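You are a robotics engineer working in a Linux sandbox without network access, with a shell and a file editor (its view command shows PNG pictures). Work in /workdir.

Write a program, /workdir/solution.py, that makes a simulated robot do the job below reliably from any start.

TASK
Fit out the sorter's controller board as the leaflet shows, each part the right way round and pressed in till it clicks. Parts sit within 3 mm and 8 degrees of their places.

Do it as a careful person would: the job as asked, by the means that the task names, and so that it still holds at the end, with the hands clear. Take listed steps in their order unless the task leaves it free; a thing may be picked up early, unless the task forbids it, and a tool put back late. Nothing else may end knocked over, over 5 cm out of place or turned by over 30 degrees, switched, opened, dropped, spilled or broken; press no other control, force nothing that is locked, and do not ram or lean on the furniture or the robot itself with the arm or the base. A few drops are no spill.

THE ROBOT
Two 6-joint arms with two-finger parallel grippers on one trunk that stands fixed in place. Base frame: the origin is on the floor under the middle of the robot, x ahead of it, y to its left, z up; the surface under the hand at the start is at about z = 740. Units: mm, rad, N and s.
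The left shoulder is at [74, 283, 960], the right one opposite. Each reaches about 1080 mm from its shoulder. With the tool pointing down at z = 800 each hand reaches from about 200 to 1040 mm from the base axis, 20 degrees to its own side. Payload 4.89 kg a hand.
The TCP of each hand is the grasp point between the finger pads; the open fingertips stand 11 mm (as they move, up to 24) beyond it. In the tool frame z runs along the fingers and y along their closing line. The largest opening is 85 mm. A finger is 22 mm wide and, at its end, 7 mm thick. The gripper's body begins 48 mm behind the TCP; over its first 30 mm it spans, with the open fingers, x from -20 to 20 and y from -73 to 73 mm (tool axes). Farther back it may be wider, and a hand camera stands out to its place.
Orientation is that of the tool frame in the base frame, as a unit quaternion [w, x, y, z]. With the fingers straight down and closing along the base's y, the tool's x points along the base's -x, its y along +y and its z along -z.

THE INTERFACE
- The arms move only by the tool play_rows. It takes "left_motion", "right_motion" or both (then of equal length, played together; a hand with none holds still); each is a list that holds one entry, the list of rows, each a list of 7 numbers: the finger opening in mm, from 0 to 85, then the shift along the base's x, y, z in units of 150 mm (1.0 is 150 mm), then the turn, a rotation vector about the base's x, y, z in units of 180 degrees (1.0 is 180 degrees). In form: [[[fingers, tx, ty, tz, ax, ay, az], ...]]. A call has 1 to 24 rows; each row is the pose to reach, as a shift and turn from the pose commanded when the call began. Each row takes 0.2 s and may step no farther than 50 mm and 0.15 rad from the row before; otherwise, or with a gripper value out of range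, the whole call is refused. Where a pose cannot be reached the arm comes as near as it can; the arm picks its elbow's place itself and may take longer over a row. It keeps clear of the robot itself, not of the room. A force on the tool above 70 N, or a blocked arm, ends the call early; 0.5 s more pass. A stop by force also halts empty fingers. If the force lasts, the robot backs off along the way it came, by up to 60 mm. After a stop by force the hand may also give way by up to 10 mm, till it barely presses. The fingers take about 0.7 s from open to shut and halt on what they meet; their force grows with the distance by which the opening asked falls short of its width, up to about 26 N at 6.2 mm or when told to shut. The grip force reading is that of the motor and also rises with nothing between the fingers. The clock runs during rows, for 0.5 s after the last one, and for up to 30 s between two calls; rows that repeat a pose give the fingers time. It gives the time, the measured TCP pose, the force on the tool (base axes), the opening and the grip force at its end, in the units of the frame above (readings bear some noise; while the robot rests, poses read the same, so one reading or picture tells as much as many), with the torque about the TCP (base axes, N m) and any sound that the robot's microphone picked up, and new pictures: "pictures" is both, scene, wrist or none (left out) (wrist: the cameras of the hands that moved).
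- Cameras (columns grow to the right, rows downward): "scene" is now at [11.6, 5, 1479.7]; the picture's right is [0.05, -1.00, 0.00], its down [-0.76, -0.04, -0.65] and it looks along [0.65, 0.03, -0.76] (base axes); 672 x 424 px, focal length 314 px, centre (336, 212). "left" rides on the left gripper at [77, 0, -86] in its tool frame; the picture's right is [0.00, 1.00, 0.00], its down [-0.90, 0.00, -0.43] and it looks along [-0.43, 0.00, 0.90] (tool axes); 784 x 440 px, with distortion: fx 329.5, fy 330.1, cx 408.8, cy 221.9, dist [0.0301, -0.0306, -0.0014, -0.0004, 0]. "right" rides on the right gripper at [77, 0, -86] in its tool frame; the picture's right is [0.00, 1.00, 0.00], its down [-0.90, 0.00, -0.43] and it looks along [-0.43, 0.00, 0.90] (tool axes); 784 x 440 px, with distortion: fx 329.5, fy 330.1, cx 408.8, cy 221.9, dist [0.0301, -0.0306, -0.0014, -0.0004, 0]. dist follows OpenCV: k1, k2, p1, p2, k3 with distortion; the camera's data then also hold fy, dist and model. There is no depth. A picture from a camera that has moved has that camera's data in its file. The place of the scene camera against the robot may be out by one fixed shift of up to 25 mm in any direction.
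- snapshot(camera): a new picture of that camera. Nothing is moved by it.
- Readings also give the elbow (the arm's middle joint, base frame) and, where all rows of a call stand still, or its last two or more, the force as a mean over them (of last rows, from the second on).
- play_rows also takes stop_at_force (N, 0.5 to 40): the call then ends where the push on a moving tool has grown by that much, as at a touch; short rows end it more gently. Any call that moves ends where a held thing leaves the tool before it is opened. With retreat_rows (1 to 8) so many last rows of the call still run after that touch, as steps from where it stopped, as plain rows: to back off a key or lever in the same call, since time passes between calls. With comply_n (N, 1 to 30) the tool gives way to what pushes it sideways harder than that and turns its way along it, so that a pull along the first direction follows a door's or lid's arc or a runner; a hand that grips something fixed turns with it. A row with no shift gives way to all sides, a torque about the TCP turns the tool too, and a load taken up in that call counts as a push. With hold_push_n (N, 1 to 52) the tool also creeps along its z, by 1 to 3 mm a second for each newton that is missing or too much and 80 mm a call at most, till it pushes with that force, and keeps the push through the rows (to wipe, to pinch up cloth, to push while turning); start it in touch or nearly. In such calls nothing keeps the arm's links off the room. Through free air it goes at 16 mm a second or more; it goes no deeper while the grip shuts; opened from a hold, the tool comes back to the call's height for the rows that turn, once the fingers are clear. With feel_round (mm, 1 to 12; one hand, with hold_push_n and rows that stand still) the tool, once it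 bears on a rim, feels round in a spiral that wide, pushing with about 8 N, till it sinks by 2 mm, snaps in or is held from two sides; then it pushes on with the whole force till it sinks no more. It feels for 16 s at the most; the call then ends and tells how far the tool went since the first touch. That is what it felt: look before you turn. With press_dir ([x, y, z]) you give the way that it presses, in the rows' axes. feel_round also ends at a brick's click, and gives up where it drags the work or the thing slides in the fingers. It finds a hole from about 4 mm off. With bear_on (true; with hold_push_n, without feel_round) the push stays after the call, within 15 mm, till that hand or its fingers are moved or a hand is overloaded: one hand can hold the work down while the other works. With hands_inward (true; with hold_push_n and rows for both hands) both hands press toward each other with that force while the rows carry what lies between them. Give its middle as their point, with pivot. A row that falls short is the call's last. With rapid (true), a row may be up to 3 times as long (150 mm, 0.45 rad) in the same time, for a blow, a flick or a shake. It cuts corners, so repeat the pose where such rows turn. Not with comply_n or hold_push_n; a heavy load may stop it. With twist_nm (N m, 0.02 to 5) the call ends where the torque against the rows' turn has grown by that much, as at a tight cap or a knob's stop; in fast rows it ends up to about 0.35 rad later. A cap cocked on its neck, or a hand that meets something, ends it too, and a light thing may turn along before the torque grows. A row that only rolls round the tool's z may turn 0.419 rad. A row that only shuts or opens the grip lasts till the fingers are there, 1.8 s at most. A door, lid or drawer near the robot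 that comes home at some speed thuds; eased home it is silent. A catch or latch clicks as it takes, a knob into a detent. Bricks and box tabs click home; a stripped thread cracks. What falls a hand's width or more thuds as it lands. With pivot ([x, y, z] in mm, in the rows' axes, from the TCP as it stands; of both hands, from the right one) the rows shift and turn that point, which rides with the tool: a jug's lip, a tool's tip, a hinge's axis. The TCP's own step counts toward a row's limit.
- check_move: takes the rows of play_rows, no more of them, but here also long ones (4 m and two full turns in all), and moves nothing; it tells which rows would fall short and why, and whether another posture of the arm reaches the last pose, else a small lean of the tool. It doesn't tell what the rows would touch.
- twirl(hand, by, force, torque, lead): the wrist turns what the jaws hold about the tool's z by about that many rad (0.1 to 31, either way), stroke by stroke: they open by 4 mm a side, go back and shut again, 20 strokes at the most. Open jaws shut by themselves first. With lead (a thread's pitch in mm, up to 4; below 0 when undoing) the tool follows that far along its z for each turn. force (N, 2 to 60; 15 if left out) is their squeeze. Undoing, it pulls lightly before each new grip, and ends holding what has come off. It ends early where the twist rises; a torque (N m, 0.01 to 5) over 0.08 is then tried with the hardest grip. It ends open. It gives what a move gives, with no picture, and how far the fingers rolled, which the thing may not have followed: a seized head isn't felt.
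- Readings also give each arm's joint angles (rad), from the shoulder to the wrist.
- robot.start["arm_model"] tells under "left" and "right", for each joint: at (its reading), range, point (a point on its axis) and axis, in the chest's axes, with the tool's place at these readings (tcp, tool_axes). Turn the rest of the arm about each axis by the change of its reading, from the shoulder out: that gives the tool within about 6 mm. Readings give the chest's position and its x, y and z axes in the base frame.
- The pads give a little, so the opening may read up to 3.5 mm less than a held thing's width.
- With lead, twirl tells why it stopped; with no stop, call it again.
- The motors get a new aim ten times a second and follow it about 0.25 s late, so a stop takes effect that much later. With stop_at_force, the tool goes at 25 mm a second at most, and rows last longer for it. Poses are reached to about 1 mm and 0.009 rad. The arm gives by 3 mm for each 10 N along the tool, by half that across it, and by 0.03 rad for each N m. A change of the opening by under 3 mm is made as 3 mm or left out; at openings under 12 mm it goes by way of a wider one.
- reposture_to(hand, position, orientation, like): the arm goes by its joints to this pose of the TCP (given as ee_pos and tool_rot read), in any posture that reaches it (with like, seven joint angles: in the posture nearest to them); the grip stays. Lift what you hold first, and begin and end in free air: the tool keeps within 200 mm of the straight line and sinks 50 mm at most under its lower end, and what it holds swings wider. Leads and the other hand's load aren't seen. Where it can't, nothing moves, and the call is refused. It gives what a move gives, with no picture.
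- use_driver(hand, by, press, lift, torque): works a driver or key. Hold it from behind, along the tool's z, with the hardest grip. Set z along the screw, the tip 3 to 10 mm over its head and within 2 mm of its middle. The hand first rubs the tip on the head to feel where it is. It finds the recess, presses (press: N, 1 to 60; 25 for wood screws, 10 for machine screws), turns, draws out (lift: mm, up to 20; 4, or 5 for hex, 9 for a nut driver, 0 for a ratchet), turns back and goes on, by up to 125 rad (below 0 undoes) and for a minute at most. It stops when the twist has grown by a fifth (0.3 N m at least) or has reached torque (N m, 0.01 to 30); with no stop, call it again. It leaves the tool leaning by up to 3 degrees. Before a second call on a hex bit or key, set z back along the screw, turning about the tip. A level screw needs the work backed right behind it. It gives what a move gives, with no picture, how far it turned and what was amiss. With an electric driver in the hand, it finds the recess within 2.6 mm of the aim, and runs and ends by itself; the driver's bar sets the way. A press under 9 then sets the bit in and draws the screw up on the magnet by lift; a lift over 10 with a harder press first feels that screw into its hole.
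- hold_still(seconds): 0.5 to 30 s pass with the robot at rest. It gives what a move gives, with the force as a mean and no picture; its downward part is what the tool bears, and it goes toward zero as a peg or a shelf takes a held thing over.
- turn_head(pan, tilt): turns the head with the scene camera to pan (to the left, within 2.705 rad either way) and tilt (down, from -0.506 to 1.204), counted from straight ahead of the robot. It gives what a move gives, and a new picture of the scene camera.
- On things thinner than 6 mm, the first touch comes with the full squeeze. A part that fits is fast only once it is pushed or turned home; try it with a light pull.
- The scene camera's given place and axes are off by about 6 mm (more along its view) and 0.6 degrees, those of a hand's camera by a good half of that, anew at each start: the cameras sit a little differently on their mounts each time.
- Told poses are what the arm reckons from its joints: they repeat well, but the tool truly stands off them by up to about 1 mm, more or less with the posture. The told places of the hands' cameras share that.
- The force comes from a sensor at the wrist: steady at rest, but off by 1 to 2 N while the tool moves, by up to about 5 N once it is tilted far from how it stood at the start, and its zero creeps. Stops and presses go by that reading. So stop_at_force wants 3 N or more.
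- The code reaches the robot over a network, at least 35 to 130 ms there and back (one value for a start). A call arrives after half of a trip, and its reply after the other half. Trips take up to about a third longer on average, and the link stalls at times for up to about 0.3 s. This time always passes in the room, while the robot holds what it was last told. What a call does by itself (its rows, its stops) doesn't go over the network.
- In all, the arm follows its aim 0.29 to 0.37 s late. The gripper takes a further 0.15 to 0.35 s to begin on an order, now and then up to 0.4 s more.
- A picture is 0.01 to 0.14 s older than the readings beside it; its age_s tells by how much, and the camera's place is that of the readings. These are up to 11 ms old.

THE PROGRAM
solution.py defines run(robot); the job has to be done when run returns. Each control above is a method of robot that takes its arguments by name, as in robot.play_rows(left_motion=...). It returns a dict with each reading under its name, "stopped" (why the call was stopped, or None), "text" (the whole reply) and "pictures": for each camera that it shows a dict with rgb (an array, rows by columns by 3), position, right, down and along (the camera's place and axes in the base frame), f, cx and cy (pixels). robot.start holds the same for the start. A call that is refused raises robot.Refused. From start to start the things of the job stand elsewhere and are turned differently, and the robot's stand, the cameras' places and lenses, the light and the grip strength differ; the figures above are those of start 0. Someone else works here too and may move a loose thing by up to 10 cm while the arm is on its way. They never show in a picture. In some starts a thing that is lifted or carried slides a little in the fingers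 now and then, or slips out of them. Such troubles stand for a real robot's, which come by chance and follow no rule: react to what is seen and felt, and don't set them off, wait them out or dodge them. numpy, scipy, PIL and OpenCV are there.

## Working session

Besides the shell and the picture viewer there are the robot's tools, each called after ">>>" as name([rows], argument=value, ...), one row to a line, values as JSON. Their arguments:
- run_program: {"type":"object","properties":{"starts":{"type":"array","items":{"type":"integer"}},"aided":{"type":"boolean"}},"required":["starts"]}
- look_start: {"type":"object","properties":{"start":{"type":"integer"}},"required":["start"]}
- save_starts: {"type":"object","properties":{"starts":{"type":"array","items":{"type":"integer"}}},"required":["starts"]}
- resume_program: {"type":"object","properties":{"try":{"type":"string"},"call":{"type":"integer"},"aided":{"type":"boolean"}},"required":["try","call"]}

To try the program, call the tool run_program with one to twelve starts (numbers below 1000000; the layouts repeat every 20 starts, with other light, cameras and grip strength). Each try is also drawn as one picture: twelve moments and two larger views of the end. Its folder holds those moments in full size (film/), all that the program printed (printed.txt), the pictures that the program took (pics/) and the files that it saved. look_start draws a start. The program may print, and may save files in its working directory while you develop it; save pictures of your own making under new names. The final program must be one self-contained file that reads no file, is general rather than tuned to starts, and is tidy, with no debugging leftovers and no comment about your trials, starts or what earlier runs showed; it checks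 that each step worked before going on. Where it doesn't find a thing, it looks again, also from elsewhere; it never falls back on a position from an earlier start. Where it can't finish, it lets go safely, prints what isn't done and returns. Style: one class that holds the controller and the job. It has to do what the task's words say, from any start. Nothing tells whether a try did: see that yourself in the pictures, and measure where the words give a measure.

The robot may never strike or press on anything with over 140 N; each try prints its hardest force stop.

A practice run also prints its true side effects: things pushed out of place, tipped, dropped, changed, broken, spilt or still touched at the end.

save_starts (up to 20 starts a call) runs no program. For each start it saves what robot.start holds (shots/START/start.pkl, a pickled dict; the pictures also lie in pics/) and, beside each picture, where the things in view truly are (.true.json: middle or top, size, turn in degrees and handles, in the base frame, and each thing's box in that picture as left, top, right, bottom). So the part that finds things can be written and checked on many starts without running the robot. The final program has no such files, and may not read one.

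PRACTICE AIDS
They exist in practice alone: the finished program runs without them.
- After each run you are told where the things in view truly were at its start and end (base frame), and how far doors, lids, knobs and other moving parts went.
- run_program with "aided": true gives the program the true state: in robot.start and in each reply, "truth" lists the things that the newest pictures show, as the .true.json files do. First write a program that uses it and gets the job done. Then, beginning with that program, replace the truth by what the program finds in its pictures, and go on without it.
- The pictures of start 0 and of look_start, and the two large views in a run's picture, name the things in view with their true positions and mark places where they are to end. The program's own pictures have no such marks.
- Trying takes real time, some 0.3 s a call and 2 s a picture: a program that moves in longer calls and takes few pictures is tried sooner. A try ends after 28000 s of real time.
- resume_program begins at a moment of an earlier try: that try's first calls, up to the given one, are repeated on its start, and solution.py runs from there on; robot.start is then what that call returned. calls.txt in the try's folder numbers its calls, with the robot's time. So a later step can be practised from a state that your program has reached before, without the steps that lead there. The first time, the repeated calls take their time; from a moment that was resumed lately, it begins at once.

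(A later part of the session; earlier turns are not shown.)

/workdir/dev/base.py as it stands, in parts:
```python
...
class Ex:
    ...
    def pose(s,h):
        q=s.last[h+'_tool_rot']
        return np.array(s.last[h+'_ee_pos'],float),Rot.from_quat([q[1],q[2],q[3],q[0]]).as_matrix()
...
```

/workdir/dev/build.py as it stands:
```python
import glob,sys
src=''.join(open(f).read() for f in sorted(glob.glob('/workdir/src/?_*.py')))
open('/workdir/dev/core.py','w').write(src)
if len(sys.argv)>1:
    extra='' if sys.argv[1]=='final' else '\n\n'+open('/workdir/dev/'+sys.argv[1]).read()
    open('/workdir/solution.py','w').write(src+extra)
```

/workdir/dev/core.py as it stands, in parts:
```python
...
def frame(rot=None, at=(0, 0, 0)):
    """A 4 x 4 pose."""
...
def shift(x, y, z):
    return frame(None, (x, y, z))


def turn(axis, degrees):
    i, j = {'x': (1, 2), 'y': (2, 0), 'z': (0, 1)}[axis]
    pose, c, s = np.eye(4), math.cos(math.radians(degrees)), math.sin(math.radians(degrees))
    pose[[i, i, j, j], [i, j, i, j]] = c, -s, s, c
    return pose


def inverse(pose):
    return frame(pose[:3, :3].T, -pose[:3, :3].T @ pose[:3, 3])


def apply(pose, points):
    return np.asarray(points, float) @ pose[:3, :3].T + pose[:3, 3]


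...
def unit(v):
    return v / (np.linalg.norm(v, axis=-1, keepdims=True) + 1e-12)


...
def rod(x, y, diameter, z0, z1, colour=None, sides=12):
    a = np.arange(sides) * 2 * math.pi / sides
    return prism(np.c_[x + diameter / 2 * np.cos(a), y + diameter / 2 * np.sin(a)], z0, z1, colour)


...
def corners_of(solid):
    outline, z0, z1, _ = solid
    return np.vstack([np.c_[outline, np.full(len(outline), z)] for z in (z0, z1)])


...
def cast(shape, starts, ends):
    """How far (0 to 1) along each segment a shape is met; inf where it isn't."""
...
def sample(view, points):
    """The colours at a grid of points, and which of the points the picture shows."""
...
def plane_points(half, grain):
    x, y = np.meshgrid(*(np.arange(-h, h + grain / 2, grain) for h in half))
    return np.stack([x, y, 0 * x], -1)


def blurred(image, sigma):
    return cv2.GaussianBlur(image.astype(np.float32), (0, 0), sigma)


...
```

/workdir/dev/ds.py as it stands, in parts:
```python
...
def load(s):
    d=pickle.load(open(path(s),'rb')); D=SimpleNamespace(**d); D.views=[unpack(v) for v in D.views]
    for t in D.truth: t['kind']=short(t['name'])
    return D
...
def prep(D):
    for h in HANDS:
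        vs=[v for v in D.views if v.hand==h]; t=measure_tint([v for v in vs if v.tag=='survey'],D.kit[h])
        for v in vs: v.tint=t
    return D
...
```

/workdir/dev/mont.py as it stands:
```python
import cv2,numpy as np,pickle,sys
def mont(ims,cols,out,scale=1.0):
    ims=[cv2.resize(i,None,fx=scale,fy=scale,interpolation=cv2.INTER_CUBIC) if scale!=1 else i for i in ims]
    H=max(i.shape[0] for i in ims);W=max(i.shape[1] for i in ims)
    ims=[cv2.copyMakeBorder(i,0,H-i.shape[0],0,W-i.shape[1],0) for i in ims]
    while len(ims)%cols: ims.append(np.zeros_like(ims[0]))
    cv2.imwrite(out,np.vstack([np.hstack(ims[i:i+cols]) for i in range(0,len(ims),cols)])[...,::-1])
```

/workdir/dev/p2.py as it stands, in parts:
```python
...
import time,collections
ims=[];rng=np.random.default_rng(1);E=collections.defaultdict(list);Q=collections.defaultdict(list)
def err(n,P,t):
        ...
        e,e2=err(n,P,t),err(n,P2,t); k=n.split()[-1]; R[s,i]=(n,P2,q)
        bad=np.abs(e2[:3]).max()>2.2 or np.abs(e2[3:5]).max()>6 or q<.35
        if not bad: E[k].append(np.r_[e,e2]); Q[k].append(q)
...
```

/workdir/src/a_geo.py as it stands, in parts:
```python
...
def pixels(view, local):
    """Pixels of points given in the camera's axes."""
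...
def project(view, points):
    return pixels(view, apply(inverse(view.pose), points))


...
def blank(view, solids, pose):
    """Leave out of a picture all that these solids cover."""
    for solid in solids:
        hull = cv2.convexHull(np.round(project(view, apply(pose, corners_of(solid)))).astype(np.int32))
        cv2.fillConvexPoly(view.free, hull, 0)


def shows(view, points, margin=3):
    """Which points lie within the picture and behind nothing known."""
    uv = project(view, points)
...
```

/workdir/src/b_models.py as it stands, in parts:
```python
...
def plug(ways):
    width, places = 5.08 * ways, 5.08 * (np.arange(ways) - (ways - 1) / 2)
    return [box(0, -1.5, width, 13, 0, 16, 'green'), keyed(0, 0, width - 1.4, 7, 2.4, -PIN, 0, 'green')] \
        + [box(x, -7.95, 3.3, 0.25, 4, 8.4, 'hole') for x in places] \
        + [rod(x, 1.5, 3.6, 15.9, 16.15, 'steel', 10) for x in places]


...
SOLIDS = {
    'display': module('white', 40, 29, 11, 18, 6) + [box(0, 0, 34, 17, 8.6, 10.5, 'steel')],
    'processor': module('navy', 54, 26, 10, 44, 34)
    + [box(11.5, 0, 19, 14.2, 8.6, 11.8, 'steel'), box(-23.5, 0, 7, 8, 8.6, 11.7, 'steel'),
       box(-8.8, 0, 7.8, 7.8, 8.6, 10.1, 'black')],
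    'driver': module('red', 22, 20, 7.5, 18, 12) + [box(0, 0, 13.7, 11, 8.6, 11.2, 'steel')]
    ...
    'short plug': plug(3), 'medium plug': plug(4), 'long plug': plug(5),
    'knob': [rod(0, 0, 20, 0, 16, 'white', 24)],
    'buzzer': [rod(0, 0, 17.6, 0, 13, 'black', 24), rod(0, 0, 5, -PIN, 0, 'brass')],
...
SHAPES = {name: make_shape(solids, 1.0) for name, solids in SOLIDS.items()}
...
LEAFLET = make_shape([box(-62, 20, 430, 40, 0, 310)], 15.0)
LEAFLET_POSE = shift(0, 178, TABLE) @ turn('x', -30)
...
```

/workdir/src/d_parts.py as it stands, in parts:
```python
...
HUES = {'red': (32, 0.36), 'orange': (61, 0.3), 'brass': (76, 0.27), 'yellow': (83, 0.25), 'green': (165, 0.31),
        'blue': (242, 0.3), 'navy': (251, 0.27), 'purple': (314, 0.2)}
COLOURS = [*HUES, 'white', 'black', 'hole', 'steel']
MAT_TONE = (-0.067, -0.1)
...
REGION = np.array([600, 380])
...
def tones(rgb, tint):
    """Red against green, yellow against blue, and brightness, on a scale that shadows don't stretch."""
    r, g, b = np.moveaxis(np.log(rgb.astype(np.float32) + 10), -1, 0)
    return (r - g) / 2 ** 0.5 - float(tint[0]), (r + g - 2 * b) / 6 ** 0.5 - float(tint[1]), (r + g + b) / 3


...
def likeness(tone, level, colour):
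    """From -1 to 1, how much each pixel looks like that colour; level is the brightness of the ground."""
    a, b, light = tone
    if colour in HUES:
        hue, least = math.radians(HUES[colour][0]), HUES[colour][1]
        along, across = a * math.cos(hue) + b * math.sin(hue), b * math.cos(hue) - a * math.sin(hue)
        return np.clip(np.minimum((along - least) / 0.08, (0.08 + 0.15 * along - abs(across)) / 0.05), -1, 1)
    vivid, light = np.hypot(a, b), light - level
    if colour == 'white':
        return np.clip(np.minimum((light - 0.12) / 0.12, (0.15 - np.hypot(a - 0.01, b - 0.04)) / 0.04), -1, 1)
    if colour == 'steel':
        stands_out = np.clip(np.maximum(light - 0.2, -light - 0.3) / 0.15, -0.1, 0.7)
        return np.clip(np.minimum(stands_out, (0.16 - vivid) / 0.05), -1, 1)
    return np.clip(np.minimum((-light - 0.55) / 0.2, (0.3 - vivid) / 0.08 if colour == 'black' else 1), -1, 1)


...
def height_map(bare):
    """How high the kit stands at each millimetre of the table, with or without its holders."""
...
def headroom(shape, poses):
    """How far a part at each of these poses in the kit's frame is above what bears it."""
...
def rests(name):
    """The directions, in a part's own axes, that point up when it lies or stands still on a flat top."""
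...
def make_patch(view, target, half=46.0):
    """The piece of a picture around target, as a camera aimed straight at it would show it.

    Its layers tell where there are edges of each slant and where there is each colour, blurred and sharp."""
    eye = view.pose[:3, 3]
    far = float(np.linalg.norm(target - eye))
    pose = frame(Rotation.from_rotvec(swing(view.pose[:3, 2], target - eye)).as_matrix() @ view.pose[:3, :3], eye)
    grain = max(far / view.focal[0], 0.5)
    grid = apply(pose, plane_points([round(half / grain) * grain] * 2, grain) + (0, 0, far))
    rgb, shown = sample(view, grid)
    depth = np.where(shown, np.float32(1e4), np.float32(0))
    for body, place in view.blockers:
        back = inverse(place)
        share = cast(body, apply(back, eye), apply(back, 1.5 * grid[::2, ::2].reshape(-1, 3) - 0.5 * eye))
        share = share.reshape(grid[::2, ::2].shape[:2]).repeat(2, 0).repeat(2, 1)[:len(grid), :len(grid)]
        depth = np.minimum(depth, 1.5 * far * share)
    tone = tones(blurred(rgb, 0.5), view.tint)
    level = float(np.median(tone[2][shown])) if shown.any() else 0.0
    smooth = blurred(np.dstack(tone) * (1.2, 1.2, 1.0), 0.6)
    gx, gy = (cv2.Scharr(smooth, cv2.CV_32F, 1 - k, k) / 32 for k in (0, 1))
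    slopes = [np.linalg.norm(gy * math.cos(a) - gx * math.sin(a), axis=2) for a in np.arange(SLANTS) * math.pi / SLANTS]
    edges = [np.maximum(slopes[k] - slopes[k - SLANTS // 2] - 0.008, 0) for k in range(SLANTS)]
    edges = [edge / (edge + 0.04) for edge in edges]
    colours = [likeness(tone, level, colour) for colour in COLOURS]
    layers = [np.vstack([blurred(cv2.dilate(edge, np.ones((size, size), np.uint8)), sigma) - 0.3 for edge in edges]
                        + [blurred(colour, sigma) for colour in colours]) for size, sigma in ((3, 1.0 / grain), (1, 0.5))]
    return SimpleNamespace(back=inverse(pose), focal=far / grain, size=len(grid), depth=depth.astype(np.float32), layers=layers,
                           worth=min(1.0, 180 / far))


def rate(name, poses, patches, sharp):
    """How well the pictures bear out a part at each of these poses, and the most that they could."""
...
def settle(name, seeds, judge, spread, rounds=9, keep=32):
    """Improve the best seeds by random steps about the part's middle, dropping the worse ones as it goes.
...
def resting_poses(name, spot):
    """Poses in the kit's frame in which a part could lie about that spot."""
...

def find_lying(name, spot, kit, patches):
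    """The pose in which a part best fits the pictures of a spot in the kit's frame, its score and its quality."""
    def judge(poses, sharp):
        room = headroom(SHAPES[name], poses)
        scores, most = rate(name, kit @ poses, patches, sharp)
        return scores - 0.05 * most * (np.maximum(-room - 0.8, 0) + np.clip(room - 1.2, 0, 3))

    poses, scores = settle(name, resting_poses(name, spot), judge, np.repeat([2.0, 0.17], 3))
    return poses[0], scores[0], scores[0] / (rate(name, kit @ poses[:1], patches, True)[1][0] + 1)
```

View /workdir/pics/a.png

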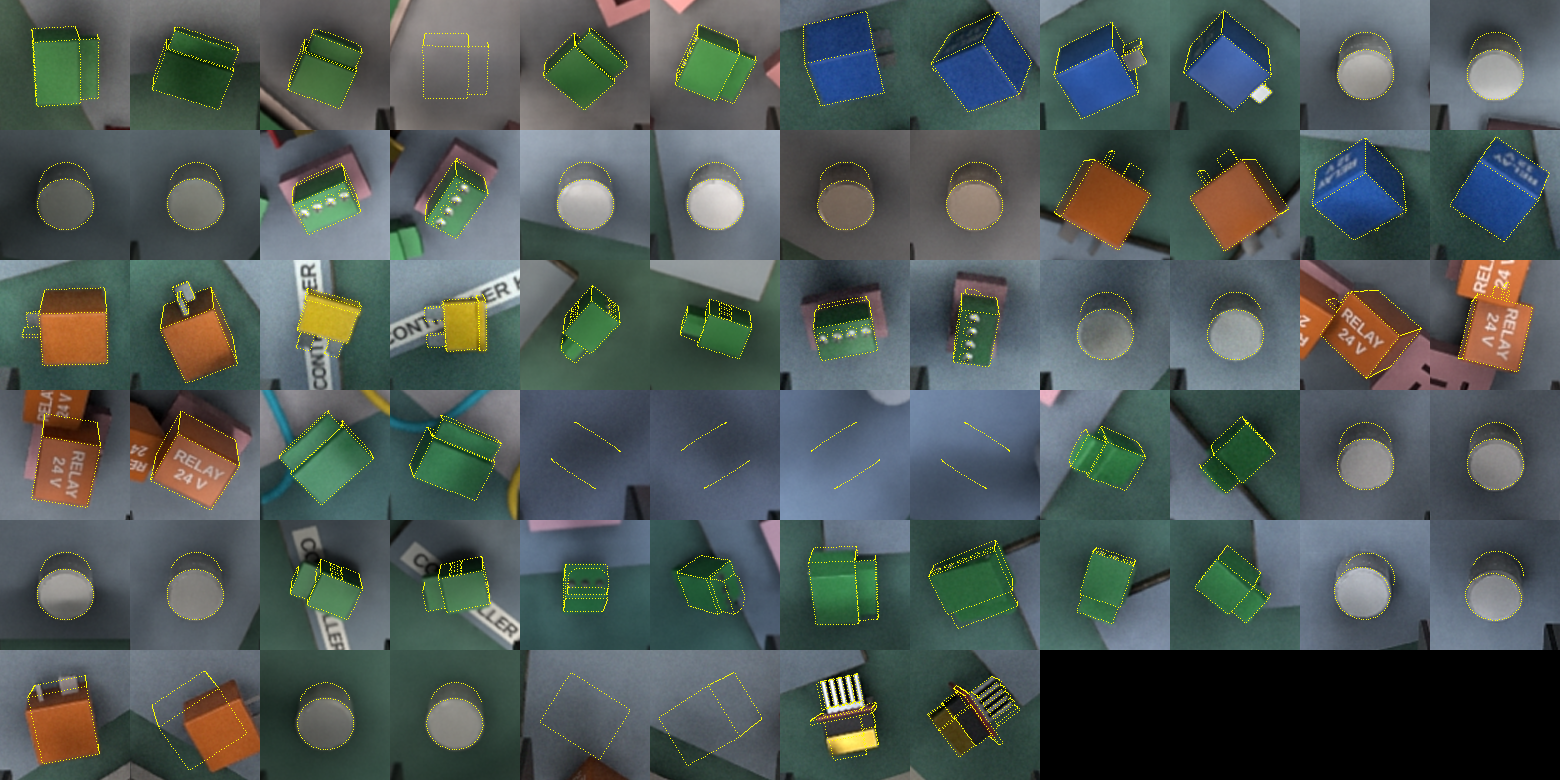

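```bash
cd /workdir; cat > dev/p3.py <<'E'
from ds import *
from mont import mont
R=pickle.load(open('R.pkl','rb')); import collections
A=collections.defaultdict(list)
g=np.arange(-16,16,.16); U,Vv=np.meshgrid(g,-g)
F={'plug':[('top',(0,0,16),(1,0,0),(0,1,0)),('back',(0,5,5),(-1,0,0),(0,0,1)),('front',(0,-8,5),(1,0,0),(0,0,1)),('pinback',(0,3.5,5),(-1,0,0),(0,0,1)),('pinend',(0,0,-7),(-1,0,0),(0,1,0)),('side',None,(0,1,0),(0,0,1))],
   'relay':[('top',(0,0,22.9),(1,0,0),(0,1,0)),('back',(0,9.9,10),(-1,0,0),(0,0,1)),('front',(0,-9.9,10),(1,0,0),(0,0,1)),('pins',(0,0,8),(1,0,0),(0,0,1)),('pinend',(0,0,-7),(-1,0,0),(0,1,0))],
   'display':[('top',(0,0,8.6),(1.5,0,0),(0,1.5,0))]}
for s in range(20):
    D=load(s)
    for (s2,i),(n,P,q) in R.items():
        k=n.split()[-1]; t=D.truth[i] if s2==s else None
        if s2!=s or k not in F or q<.2 or np.abs(apply(P,SHAPES[n].middle)-t['centre']).max()>1.6: continue
        if k=='display' and P[1,0]>0: P=P@turn('z',180)
        for v in D.views:
            if v.tag!=i: continue
            for f,o,a,b in F[k]:
                o=np.array(o if o else (SHAPES[n].high[0],0,5),float); nrm=unit(np.cross(a,b)); c=nrm@unit(apply(inverse(P),v.pose[:3,3])-o)
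                if c>.33 or (f=='pins' and c<-.5): A[n if k=='plug' else k,f].append((sample(v,apply(P,o+U[...,None]*a+Vv[...,None]*b))[0].astype(float),abs(c)))
ims=[]
for (n,f),l in sorted(A.items()):
    if n=='relay' and 0: continue
    m=sum(a*c*c for a,c in l)/sum(c*c for a,c in l); m=np.clip(m/np.percentile(m,99)*255,0,255).astype(np.uint8).copy()
    for k in range(0,200,25): m[k,:4]=m[:4,k]=(255,255,0)
    m[100,::4]=m[::4,100]=(255,0,0)
    cv2.putText(m,f'{n} {f} {len(l)}',(3,195),0,.42,(255,255,255)); ims.append(m)
mont(ims,7,'/workdir/pics/a.png',1.1)
E
cd dev; python p3.py
```

```text
(no output)
```

View /workdir/pics/a.png

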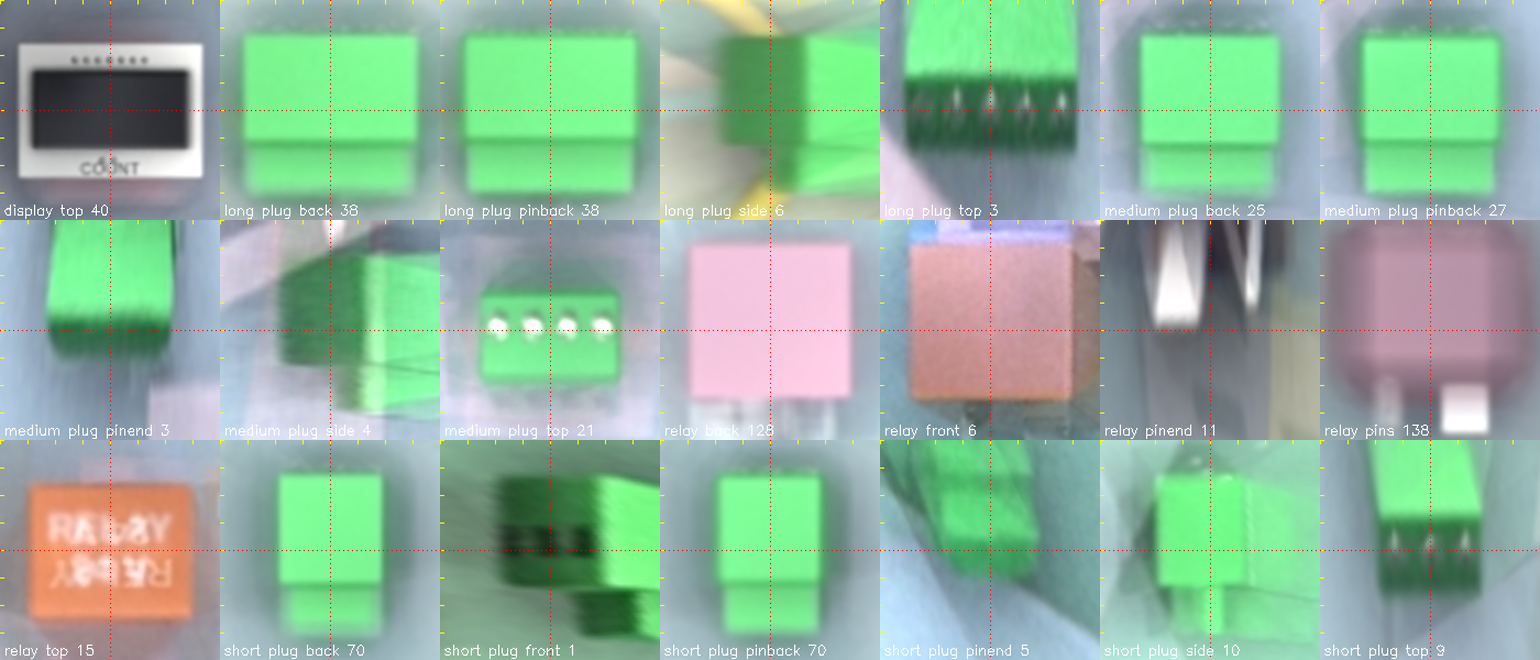

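```bash
cd /workdir; python - <<'E'
p='src/b_models.py'; s=open(p).read()
s=s.replace("'knob': [rod(0, 0, 20, 0, 16, 'white', 24)],","'knob': [rod(0, 0, 20, 0, 16, 'white', 24), rod(0, 0, 7, -0.1, 0.1, 'hole')],")
s=s.replace("rod(x, 1.5, 3.6, 15.9, 16.15, 'steel', 10)","rod(x, 0.5, 3.2, 15.9, 16.3, 'steel', 10)")
open(p,'w').write(s)
p='src/d_parts.py'; s=open(p).read()
s=s.replace("COLOURS = [*HUES, 'white', 'black', 'hole', 'steel']","COLOURS = [*HUES, 'white', 'black', 'hole', 'steel', 'print']")
s=s.replace("""= 'steel'
""","""= 'steel'
    if 'relay' in name:
        colours[(normals[:, 2] > 0) & (np.abs(points[:, :2]) < (9, 6)).all(1)] = 'print'
""")
s=s.replace("""    colours = [likeness(tone, level, colour) for colour in COLOURS]
""","""    colours = [likeness(tone, level, colour) for colour in COLOURS[:-1]]
    colours.append(np.clip(3 * blurred(np.max(edges, axis=0), 1.2 / grain) - 0.4, -1, 1))
""")
s=s.replace("""        stands_out = np.clip(np.maximum(light - 0.2, -light - 0.3) / 0.15, -0.1, 0.7)
""","""        unlike_mat = (np.hypot(a - MAT_TONE[0], b - MAT_TONE[1]) - 0.09) / 0.08
        stands_out = np.clip(np.maximum(np.maximum(light - 0.2, -light - 0.3) / 0.15, unlike_mat), -0.15, 0.7)
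""")
old=s[s.index('def find_lying('):]
new='''def look_alikes(name, pose):
    """The poses in which a part's main block fills about the same room."""
    core = shift(*corners_of(SOLIDS[name][0]).mean(0))
    return np.array([pose @ core @ frame(rot) @ inverse(core) for rot in Rotation.create_group('O').as_matrix()])


def find_lying(name, spot, kit, patches):
    """The pose in which a part best fits the pictures of a spot in the kit's frame, its score and its quality."""
    def judge(poses, sharp):
        room = headroom(SHAPES[name], poses)
        lean = np.arccos(np.clip((poses[:, 2, :3] @ rests(name).T).max(1), -1, 1))
        scores, most = rate(name, kit @ poses, patches, sharp)
        return scores - 0.03 * most * (np.clip(-room - 1, 0, 8) + np.clip(room - 1.2, 0, 2) + np.minimum(lean / 0.17, 1))

    poses, _ = settle(name, resting_poses(name, spot), judge, np.repeat([2.0, 0.17], 3), 7, 40)
    poses, scores = settle(name, np.vstack([poses, look_alikes(name, poses[0])]), judge, np.repeat([0.8, 0.07], 3), 6, 16)
    return poses[0], scores[0], scores[0] / (rate(name, kit @ poses[:1], patches, True)[1][0] + 1)


# The colour by which each part is spotted, and how much of its middle that colour fills.
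SIGNS = {'display': 'white', 'processor': 'blue', 'driver': 'brass', 'knob': 'white', 'buzzer': 'black',
         **{name: SOLIDS[name][0][3] for name in SOLIDS if ' ' in name}}


def spots_of_colour(views, kit, centre, half):
    """Where, within half of centre in the kit's frame, the pictures agree on a patch of a part's colour."""
    grid = plane_points(half, 2) + (centre[0], centre[1], 0)
    cells = np.clip(np.round(grid[..., :2]).astype(int), -REGION, REGION) + REGION
    grid[..., 2] = blurred(height_map(False)[cells[..., 1], cells[..., 0]], 4) + 6
    sums, count = dict.fromkeys(SIGNS.values(), 0), 0.3
    for view in views:
        rgb, shown = sample(view, apply(kit, grid))
        coarse = apply(inverse(LEAFLET_POSE), grid[::4, ::4].reshape(-1, 3))
        behind = np.isfinite(cast(LEAFLET, coarse, apply(inverse(kit @ LEAFLET_POSE), view.pose[:3, 3])))
        shown &= ~behind.reshape(grid[::4, ::4].shape[:2]).repeat(4, 0).repeat(4, 1)[:len(grid), :grid.shape[1]]
        tone = tones(rgb, view.tint)
        level = blurred(tone[2] * shown, 12) / (blurred(shown, 12) + 1e-3)
        weight = shown * np.minimum(1, 300 / np.linalg.norm(apply(kit, grid) - view.pose[:3, 3], axis=2)) ** 3
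        count = count + weight
        for colour in sums:
            sums[colour] = sums[colour] + weight * np.maximum(likeness(tone, level, colour), 0)
    spots = {}
    for colour, total in sums.items():
        share = blurred(total / count, 2)
        peak = share - 0.7 * blurred(share, 9)
        tops = (peak > (0.05 if colour == 'brass' else 0.1)) & (peak == cv2.dilate(peak, np.ones((11, 11), np.uint8)))
        spots[colour] = grid[tops][np.argsort(-peak[tops])]
    return spots
'''
s=s.replace(old,new)
open(p,'w').write(s)
E
python dev/build.py; cd dev; sed -i 's/bad=np.abs(e2\[:3\]).max()>2.2 or np.abs(e2\[3:5\]).max()>6 or q<.35/bad=np.abs(e2[:3]).max()>2.2 or np.abs(e2[3:(4 if abs(P2[2,0])>.7 else 5)]).max()>6 or q<.35/; s/^ims=\[\];rng/np.set_printoptions(suppress=True);ims=[];rng/' p2.py; sed -i "s/for k,v in E.items(): print.*/for k,v in E.items(): print(k,len(v),'q',np.percentile(Q[k],[0,10,50]).round(2),'std',np.std(v,0).round(2))/" p2.py; time OMP_NUM_THREADS=1 python p2.py
cat > p4.py <<'E'
from ds import *
from mont import mont
import time
for s in range(20):
    D=prep(load(s)); V=D.views[:20]; K=D.kit['left']; t0=time.time()
    S=spots_of_colour(V,K,(0,40),(480,300)); miss=[]
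    for t in D.truth:
        if t['kind'] in SHAPES:
            c=apply(inverse(K),t['centre']); sp=S[SIGNS[t['kind']]]
            d=np.linalg.norm(sp[:,:2]-c[:2],axis=1) if len(sp) else np.array([99])
            if d.min()>7: miss.append((t['kind'],int(d.min()),np.round(c).astype(int).tolist()))
    print(s,'%.1f'%(time.time()-t0),{k[:3]:len(v) for k,v in S.items()},miss)
E
OMP_NUM_THREADS=1 python p4.py
```

```text
0 0 14 medium plug q-0.02 [ 0.1  0.8  0.7 -0.2  2.1  0. ] 90
1 0 17 medium plug q0.74 [-1.7  5.4 -0.2  0.2 -0.1  0. ] 90
2 2 0 blue relay q0.90 [-0.5  0.4  0.3  1.2 65.3  1. ] 90
3 4 14 medium plug q0.34 [-0.8  0.1 -0.2  1.6 -0.1  0. ] 0
4 6 1 orange relay q0.75 [ 0.1  0.4 -0.3 -7.1 -0.6  0. ] 113
5 8 0 blue relay q0.94 [-0.1  0.7 -1.4 -3.3 -0.4  1. ] 79
6 8 1 orange relay q0.89 [-0.3  0.5 -0.3 -1.8 83.8  1. ] 90
7 8 4 yellow fuse q0.70 [ 0.1  0.8  0.6  9.9 -0.3  0. ] 86
8 8 13 short plug q0.73 [ 0.5  0.2 -1.1 -0.2 60.1  1. ] 90
9 8 14 medium plug q0.27 [-0.2  0.2  0.   1.   1.5  0. ] 0
10 10 16 knob q-0.21 [-8.7 -2.4  2.6 70.1  0.   0. ] 0
11 10 17 knob q-0.27 [-2.1  1.8  4.  70.4  0.   0. ] 0
12 13 3 orange relay q0.90 [ 0.4 -0.4 -0.4  1.5  0.1  1. ] 0
13 13 11 short plug q0.30 [ 0.7 -1.  -0.4 -2.9 -0.6  0. ] 90
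14 17 12 long plug q0.64 [-1.  -1.3 -2.9 -0.7 -0.8  0. ] 90
15 18 1 orange relay q0.26 [ 3.2  2.4  5.4 -8.9 51.4  0. ] 90
16 18 17 orange relay q-0.62 [ 13.9   8.6   7.6 -64.3   8.4   0. ] 90
17 19 8 driver q0.50 [ 0.4  2.   5.3 -1.5 -1.6  0. ] 110
relay 79 q [0.75 0.79 0.87] std [ 0.49  0.52  0.62  1.43 10.05  0.22  0.5   0.5   0.6   0.87 11.83  0.22]
fuse 59 q [0.68 0.72 0.79] std [0.5  0.47 0.56 1.47 0.85 0.   0.49 0.44 0.54 1.06 0.5  0.  ]
driver 39 q [0.51 0.63 0.74] std [0.52 0.46 0.65 1.21 0.66 0.   0.53 0.43 0.57 0.83 0.57 0.  ]
processor 20 q [0.56 0.65 0.7 ] std [0.4  0.52 0.51 0.45 0.22 0.   0.35 0.53 0.43 0.67 0.17 0.  ]
display 20 q [0.48 0.58 0.69] std [0.43 0.45 0.43 0.62 0.3  0.48 0.42 0.43 0.44 0.29 0.2  0.48]
plug 75 q [0.41 0.52 0.68] std [0.55 0.53 0.58 1.84 7.29 0.11 0.54 0.54 0.6  1.87 6.95 0.11]
buzzer 20 q [0.71 0.72 0.89] std [0.39 0.31 0.48 0.77 0.   0.   0.38 0.31 0.48 0.9  0.   0.  ]
knob 15 q [0.41 0.44 0.59] std [0.45 0.37 0.57 0.51 0.   0.   0.42 0.39 0.62 0.28 0.   0.  ]
0 0.6 {'whi': 79, 'blu': 5, 'bra': 18, 'bla': 52, 'ora': 5, 'yel': 13, 'red': 3, 'pur': 1, 'gre': 24} [('orange relay', 8, [-216, 141, 9]), ('blue relay', 8, [325, 127, 10]), ('driver', 12, [-365, 123, 3]), ('driver', 8, [282, 52, 10]), ('display', 11, [-204, 10, 10]), ('knob', 9, [199, 124, 8]), ('medium plug', 54, [-213, -42, 5])]
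1 0.6 {'whi': 82, 'blu': 4, 'bra': 18, 'bla': 55, 'ora': 5, 'yel': 11, 'red': 3, 'pur': 1, 'gre': 17} [('blue relay', 7, [-353, 57, 7]), ('driver', 13, [-294, 120, 11]), ('driver', 10, [242, 149, 11]), ('processor', 13, [201, 9, 12]), ('display', 14, [-204, 11, 12])]
2 0.6 {'whi': 86, 'blu': 4, 'bra': 13, 'bla': 51, 'ora': 5, 'yel': 10, 'red': 4, 'pur': 1, 'gre': 19} [('driver', 11, [-387, -15, 1]), ('processor', 13, [200, 11, 12]), ('display', 14, [-205, 11, 10])]
3 0.6 {'whi': 73, 'blu': 4, 'bra': 15, 'bla': 53, 'ora': 4, 'yel': 11, 'red': 3, 'pur': 1, 'gre': 23} [('driver', 11, [-353, 156, 3]), ('driver', 10, [298, 59, 9]), ('processor', 12, [200, 10, 12]), ('display', 14, [-205, 10, 11]), ('long plug', 7, [68, 157, 5]), ('knob', 9, [129, 133, 7])]
4 0.7 {'whi': 77, 'blu': 4, 'bra': 18, 'bla': 53, 'ora': 4, 'yel': 9, 'red': 2, 'pur': 1, 'gre': 18} [('blue relay', 7, [-362, 9, 2]), ('orange relay', 7, [-95, 114, 11]), ('driver', 9, [-219, -65, 10]), ('driver', 12, [278, 102, 11]), ('processor', 13, [201, 11, 13]), ('display', 17, [-178, -1, 9]), ('knob', 16, [-2, 150, 9])]
5 0.7 {'whi': 85, 'blu': 8, 'bra': 21, 'bla': 58, 'ora': 10, 'yel': 15, 'red': 2, 'pur': 2, 'gre': 24} [('blue relay', 10, [248, 49, 9]), ('orange relay', 9, [-78, 118, 10]), ('driver', 13, [-211, 105, 10]), ('driver', 12, [280, 103, 9]), ('processor', 11, [176, -25, 9]), ('display', 11, [-168, -2, 9]), ('long plug', 7, [209, 146, 6]), ('knob', 12, [64, 136, 8])]
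6 0.6 {'whi': 75, 'blu': 5, 'bra': 18, 'bla': 50, 'ora': 3, 'yel': 13, 'red': 3, 'pur': 1, 'gre': 21} [('blue relay', 9, [-119, 145, 10]), ('orange relay', 8, [-352, 81, 8]), ('blue relay', 7, [351, -3, 8]), ('orange relay', 9, [-180, 114, 10]), ('driver', 10, [-312, -88, 10]), ('driver', 12, [356, 169, 2]), ('processor', 11, [199, 11, 12]), ('display', 15, [-205, 10, 11])]
7 0.7 {'whi': 84, 'blu': 6, 'bra': 20, 'bla': 51, 'ora': 5, 'yel': 13, 'red': 2, 'pur': 1, 'gre': 19} [('blue relay', 7, [323, 163, 10]), ('orange relay', 7, [-138, 121, 10]), ('driver', 10, [-257, 28, 10]), ('driver', 10, [316, 111, 10]), ('processor', 12, [199, 10, 12]), ('display', 15, [-205, 10, 11])]
8 0.6 {'whi': 73, 'blu': 5, 'bra': 14, 'bla': 63, 'ora': 3, 'yel': 10, 'red': 3, 'pur': 1, 'gre': 18} [('blue relay', 7, [-307, 187, 6]), ('driver', 9, [-390, 9, 2]), ('driver', 17, [380, 119, 5]), ('processor', 12, [200, 10, 12]), ('display', 15, [-204, 10, 11]), ('knob', 13, [-95, 135, 8])]
9 0.6 {'whi': 69, 'blu': 5, 'bra': 19, 'bla': 55, 'ora': 6, 'yel': 10, 'red': 4, 'pur': 1, 'gre': 22} [('driver', 9, [-350, 80, 6]), ('driver', 13, [309, 129, 10]), ('processor', 12, [199, 10, 12]), ('display', 15, [-205, 10, 11])]
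10 0.6 {'whi': 77, 'blu': 4, 'bra': 17, 'bla': 53, 'ora': 4, 'yel': 12, 'red': 4, 'pur': 1, 'gre': 14} [('blue relay', 8, [-343, 51, 11]), ('orange relay', 8, [-120, 127, 11]), ('driver', 8, [-357, 6, 3]), ('driver', 11, [227, 150, 11]), ('processor', 12, [200, 10, 13]), ('display', 14, [-195, 45, 10]), ('knob', 17, [34, 129, 9]), ('knob', 49, [-14, 127, 9]), ('knob', 76, [-51, 126, 9])]
11 0.7 {'whi': 82, 'blu': 7, 'bra': 18, 'bla': 52, 'ora': 5, 'yel': 11, 'red': 2, 'pur': 1, 'gre': 16} [('blue relay', 12, [-350, 176, 5]), ('blue relay', 10, [365, 62, 2]), ('driver', 10, [-259, 56, 9]), ('driver', 14, [363, 102, 2]), ('processor', 12, [200, 10, 12]), ('display', 9, [-188, -8, 8]), ('knob', 11, [146, 115, 7])]
12 0.6 {'whi': 78, 'blu': 7, 'bra': 11, 'bla': 46, 'ora': 3, 'yel': 9, 'red': 3, 'pur': 1, 'gre': 19} [('blue relay', 7, [221, 167, 11]), ('driver', 12, [-363, 119, 3]), ('driver', 13, [351, 156, 5]), ('processor', 10, [200, 10, 13]), ('display', 14, [-204, 11, 12]), ('knob', 13, [89, 141, 9])]
13 0.7 {'whi': 75, 'blu': 6, 'bra': 17, 'bla': 49, 'ora': 5, 'yel': 10, 'red': 4, 'pur': 1, 'gre': 20} [('blue relay', 8, [-278, 127, 10]), ('blue relay', 11, [100, 143, 10]), ('driver', 10, [-329, 128, 10]), ('driver', 10, [380, 132, 1]), ('processor', 12, [199, 10, 12]), ('display', 14, [-205, 10, 11]), ('knob', 7, [266, 199, -1])]
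14 0.6 {'whi': 83, 'blu': 6, 'bra': 17, 'bla': 45, 'ora': 5, 'yel': 12, 'red': 2, 'pur': 1, 'gre': 19} [('blue relay', 11, [245, 185, 4]), ('orange relay', 7, [-55, 121, 10]), ('driver', 12, [-323, -101, 10]), ('driver', 11, [213, 128, 9]), ('processor', 13, [199, 9, 12]), ('display', 12, [-205, 10, 11]), ('knob', 9, [214, -116, 8])]
15 0.6 {'whi': 80, 'blu': 4, 'bra': 16, 'bla': 46, 'ora': 4, 'yel': 12, 'red': 3, 'pur': 1, 'gre': 20} [('orange relay', 7, [-89, 125, 10]), ('driver', 10, [-285, -46, 10]), ('driver', 14, [380, 125, 4]), ('processor', 14, [200, 10, 11]), ('display', 10, [-203, 57, 9]), ('long plug', 9, [327, 175, 4])]
16 0.6 {'whi': 78, 'blu': 7, 'bra': 16, 'bla': 60, 'ora': 5, 'yel': 14, 'red': 3, 'pur': 1, 'gre': 21} [('blue relay', 7, [-272, 157, 10]), ('blue relay', 9, [81, 147, 9]), ('driver', 9, [-294, -33, 10]), ('driver', 12, [287, 117, 9]), ('processor', 13, [200, 10, 11]), ('display', 14, [-205, 10, 11])]
17 0.6 {'whi': 89, 'blu': 4, 'bra': 16, 'bla': 56, 'ora': 4, 'yel': 11, 'red': 3, 'pur': 1, 'gre': 18} [('orange relay', 7, [-46, 127, 9]), ('red fuse', 9, [269, 229, -7]), ('driver', 12, [215, 124, 9]), ('processor', 13, [199, 10, 11]), ('display', 14, [-205, 10, 10]), ('long plug', 9, [332, 181, 2]), ('knob', 7, [-153, 134, 7])]
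18 0.6 {'whi': 67, 'blu': 5, 'bra': 18, 'bla': 47, 'ora': 5, 'yel': 13, 'red': 3, 'pur': 1, 'gre': 18} [('driver', 11, [-316, 121, 10]), ('driver', 11, [351, 64, 4]), ('processor', 12, [200, 10, 12]), ('display', 15, [-205, 10, 11]), ('knob', 13, [261, 289, 0]), ('orange relay', 36, [-145, 144, 10]), ('orange relay', 62, [-198, 132, 10])]
19 0.7 {'whi': 75, 'blu': 4, 'bra': 15, 'bla': 50, 'ora': 4, 'yel': 11, 'red': 3, 'pur': 1, 'gre': 23} [('driver', 9, [-311, -46, 9]), ('driver', 12, [355, 157, 2]), ('processor', 13, [201, 10, 12]), ('display', 14, [-204, 9, 10])]
real	1m48.893s
user	2m2.080s
sys	0m5.273s
```

View /workdir/pics/a.png

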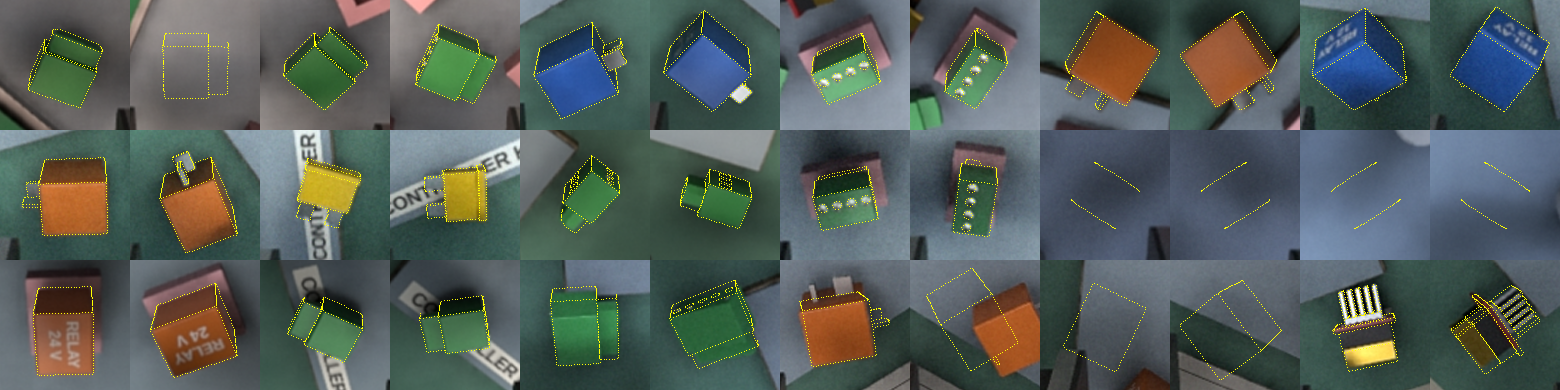

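```bash
cd /workdir; python - <<'E'
p='src/d_parts.py'; s=open(p).read()
s=s[:s.index('# The colour by which each part is spotted')]
s+='''def sign_of(name):
    """How a part is spotted: by which colours, how high over the ground and on a patch of what size."""
    signs = {'display': (('white',), 16, 10), 'processor': (('navy',), 17, 10), 'driver': (('red', 'brass'), 12, 6),
             'relay': (None, 13, 6), 'fuse': (None, 5, 4), 'plug': (None, 9, 4), 'knob': (None, 15, 4), 'buzzer': (None, 17, 4)}
    colours, height, size = signs[name.split()[-1]]
    return colours or (SOLIDS[name][0][3],), height, size


def spots_of(sign, views, kit, centre, half):
    """Where, within half of centre in the kit's frame, the pictures agree on such a sign; the clearest first."""
    colours, height, size = sign
    grid = plane_points(np.add(half, 20), 2) + (centre[0], centre[1], 0)
    cells = np.clip(np.round(grid[..., :2]).astype(int), -REGION, REGION) + REGION
    grid[..., 2] = blurred(height_map(True)[cells[..., 1], cells[..., 0]], 4) + height
    points, total, count = apply(kit, grid), 0, 0.3
    for view in views:
        rgb, shown = sample(view, points)
        tone = tones(rgb, view.tint)
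        level = blurred(tone[2] * shown, 12) / (blurred(shown, 12) + 1e-3)
        weight = shown * np.minimum(1, 300 / np.linalg.norm(points - view.pose[:3, 3], axis=2)) ** 3
        total = total + weight * np.max([0 * level] + [likeness(tone, level, colour) for colour in colours], axis=0)
        count = count + weight
    peak = blurred(total / count, size / 2) - blurred(total / count, size * 1.3)
    tops = (peak > 0.05) & (peak == cv2.dilate(peak, np.ones((11, 11), np.uint8))) \\
        & (np.abs(grid[..., :2] - centre[:2]) < half).all(2)
    return grid[tops][np.argsort(-peak[tops])], np.sort(peak[tops])[::-1]
'''
s=s.replace("""        return np.clip(np.minimum((along - least) / 0.08, (0.08 + 0.15 * along - abs(across)) / 0.05), -1, 1)
""","""        doubt = np.clip(level - light - 0.4, 0, 0.6)
        return np.clip(np.minimum((along - least) / 0.08, (0.08 + 0.15 * along - abs(across)) / 0.05), doubt - 1, 1)
""")
open(p,'w').write(s)
p='src/a_geo.py'; s=open(p).read()
s=s.replace('''    """Leave out of a picture all that these solids cover."""
    for solid in solids:
        hull = cv2.convexHull(np.round(project(view, apply(pose, corners_of(solid)))).astype(np.int32))
        cv2.fillConvexPoly(view.free, hull, 0)
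''','''    """Leave out of a picture all that these solids cover."""
    for solid in solids:
        corners = apply(inverse(view.pose) @ pose, corners_of(solid))
        local = np.vstack([share * corners[:, None] + (1 - share) * corners for share in np.linspace(0, 0.5, 12)])
        local = local[np.hypot(local[..., 0], local[..., 1]) < 2.2 * local[..., 2]]
        if len(local):
            cv2.fillConvexPoly(view.free, cv2.convexHull(np.round(pixels(view, local)).astype(np.int32)), 0)
''')
open(p,'w').write(s)
E
python dev/build.py; cd dev
python - <<'E'
s=open('ds.py').read()
s=s.replace("for v in vs: v.tint=t","for v in vs: v.tint=t; blank(v,LEAFLET.solids,D.kit[h]@LEAFLET_POSE)")
open('ds.py','w').write(s)
E
cat > p4.py <<'E'
from ds import *
from mont import mont
import time,collections
A=collections.defaultdict(list)
for s in range(20):
    D=prep(load(s)); V=D.views[:20]; K=D.kit['left']; t0=time.time()
    S={g:spots_of(g,V,K,np.array((0,40)),(470,280)) for g in set(map(sign_of,SOLIDS))}
    for t in D.truth:
        if t['kind'] in SHAPES:
            c=apply(inverse(K),t['centre']); sp,pk=S[sign_of(t['kind'])]
            d=np.linalg.norm(sp[:,:2]-c[:2],axis=1) if len(sp) else np.array([99]); i=d.argmin()
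            A[t['kind'].split()[-1]].append((d[i],i,pk[i],len(pk)))
            if d[i]>9 or i>7: print(s,t['kind'],int(d[i]),i,round(float(pk[i]),2),np.round(c))
print(time.time()-t0)
for k,v in A.items(): print(k,[np.percentile(x,[0,50,90,100]).round(2).tolist() for x in np.array(v).T])
E
OMP_NUM_THREADS=1 python p4.py
```

```text
0 driver 9 3 0.38 [-365.  123.    3.]
0 processor 10 2 0.3 [192. -28.   9.]
0 display 10 23 0.13 [-204.   10.   10.]
0 medium plug 61 3 0.38 [-213.  -42.    5.]
1 driver 11 5 0.16 [-294.  120.   11.]
1 processor 9 2 0.32 [201.   9.  12.]
1 display 9 10 0.21 [-204.   11.   12.]
2 display 9 12 0.2 [-205.   11.   10.]
2 buzzer 11 3 0.26 [160.  56.  10.]
3 processor 9 2 0.33 [200.  10.  12.]
3 display 8 11 0.21 [-205.   10.   11.]
4 driver 8 11 0.11 [278. 102.  11.]
4 display 11 16 0.17 [-178.   -1.    9.]
4 medium plug 7 8 0.24 [-184.  -64.   14.]
5 processor 12 2 0.31 [176. -25.   9.]
5 display 13 17 0.18 [-168.   -2.    9.]
5 medium plug 8 8 0.21 [-185.  -65.   14.]
6 display 10 10 0.22 [-205.   10.   11.]
6 buzzer 11 2 0.27 [175.  45.  10.]
7 driver 9 3 0.24 [-257.   28.   10.]
7 display 9 11 0.2 [-205.   10.   11.]
7 medium plug 7 8 0.23 [-185.  -65.   14.]
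8 driver 12 4 0.21 [380. 119.   5.]
8 display 9 16 0.21 [-204.   10.   11.]
8 medium plug 7 8 0.23 [-185.  -65.   14.]
9 driver 11 3 0.26 [309. 129.  10.]
9 display 9 11 0.21 [-205.   10.   11.]
9 buzzer 9 3 0.29 [206.  67.  10.]
10 display 14 14 0.17 [-195.   45.   10.]
10 long plug 5 8 0.28 [391.  84.   1.]
10 buzzer 9 1 0.3 [199.  64.  11.]
10 knob 48 0 0.52 [-14. 127.   9.]
10 knob 85 0 0.52 [-51. 126.   9.]
11 driver 10 4 0.17 [363. 102.   2.]
11 display 12 14 0.18 [-188.   -8.    8.]
11 long plug 11 6 0.33 [235. 231.  -3.]
11 buzzer 9 17 0.12 [181. -38.  10.]
12 display 8 12 0.21 [-204.   11.   12.]
13 display 9 13 0.21 [-205.   10.   11.]
13 medium plug 6 8 0.23 [-185.  -65.   14.]
13 buzzer 11 3 0.27 [177.  51.  10.]
14 display 10 10 0.21 [-205.   10.   11.]
15 display 15 13 0.18 [-203.   57.    9.]
15 long plug 9 5 0.34 [327. 175.   4.]
15 medium plug 6 9 0.24 [-185.  -65.   14.]
15 buzzer 9 2 0.31 [164. -40.   9.]
16 display 8 11 0.21 [-205.   10.   11.]
16 medium plug 5 10 0.22 [-185.  -65.   14.]
16 buzzer 10 24 0.1 [192. -37.   9.]
17 display 11 11 0.2 [-205.   10.   10.]
17 buzzer 9 3 0.28 [162.  91.   9.]
18 display 8 10 0.22 [-205.   10.   11.]
18 medium plug 6 8 0.22 [-185.  -65.   14.]
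18 orange relay 31 1 0.45 [-145.  144.   10.]
18 orange relay 86 1 0.45 [-198.  132.   10.]
19 display 9 12 0.19 [-204.    9.   10.]
4.761017084121704
relay [[0.3, 3.72, 6.04, 86.17], [0.0, 1.0, 1.0, 1.0], [0.35, 0.48, 0.53, 0.54], [2.0, 4.0, 5.0, 8.0]]
fuse [[1.19, 3.82, 5.31, 7.58], [0.0, 0.0, 0.0, 1.0], [0.07, 0.51, 0.53, 0.54], [1.0, 4.0, 12.0, 19.0]]
driver [[1.59, 6.87, 9.66, 12.96], [0.0, 3.0, 5.0, 11.0], [0.11, 0.31, 0.38, 0.4], [9.0, 11.0, 13.1, 16.0]]
processor [[6.59, 8.19, 9.73, 12.18], [1.0, 2.0, 2.0, 2.0], [0.3, 0.32, 0.32, 0.33], [3.0, 3.0, 3.1, 6.0]]
display [[8.56, 9.9, 13.31, 15.06], [10.0, 12.0, 16.1, 23.0], [0.13, 0.21, 0.22, 0.22], [31.0, 34.0, 40.1, 42.0]]
plug [[0.2, 4.56, 7.82, 61.36], [0.0, 2.0, 8.0, 10.0], [0.21, 0.41, 0.47, 0.5], [18.0, 23.0, 28.0, 29.0]]
buzzer [[3.39, 8.76, 11.65, 11.93], [1.0, 2.0, 6.2, 24.0], [0.1, 0.29, 0.36, 0.38], [45.0, 58.0, 64.1, 70.0]]
knob [[0.31, 1.2, 21.04, 85.13], [0.0, 0.0, 0.0, 0.0], [0.44, 0.53, 0.54, 0.55], [79.0, 91.0, 99.2, 112.0]]
```

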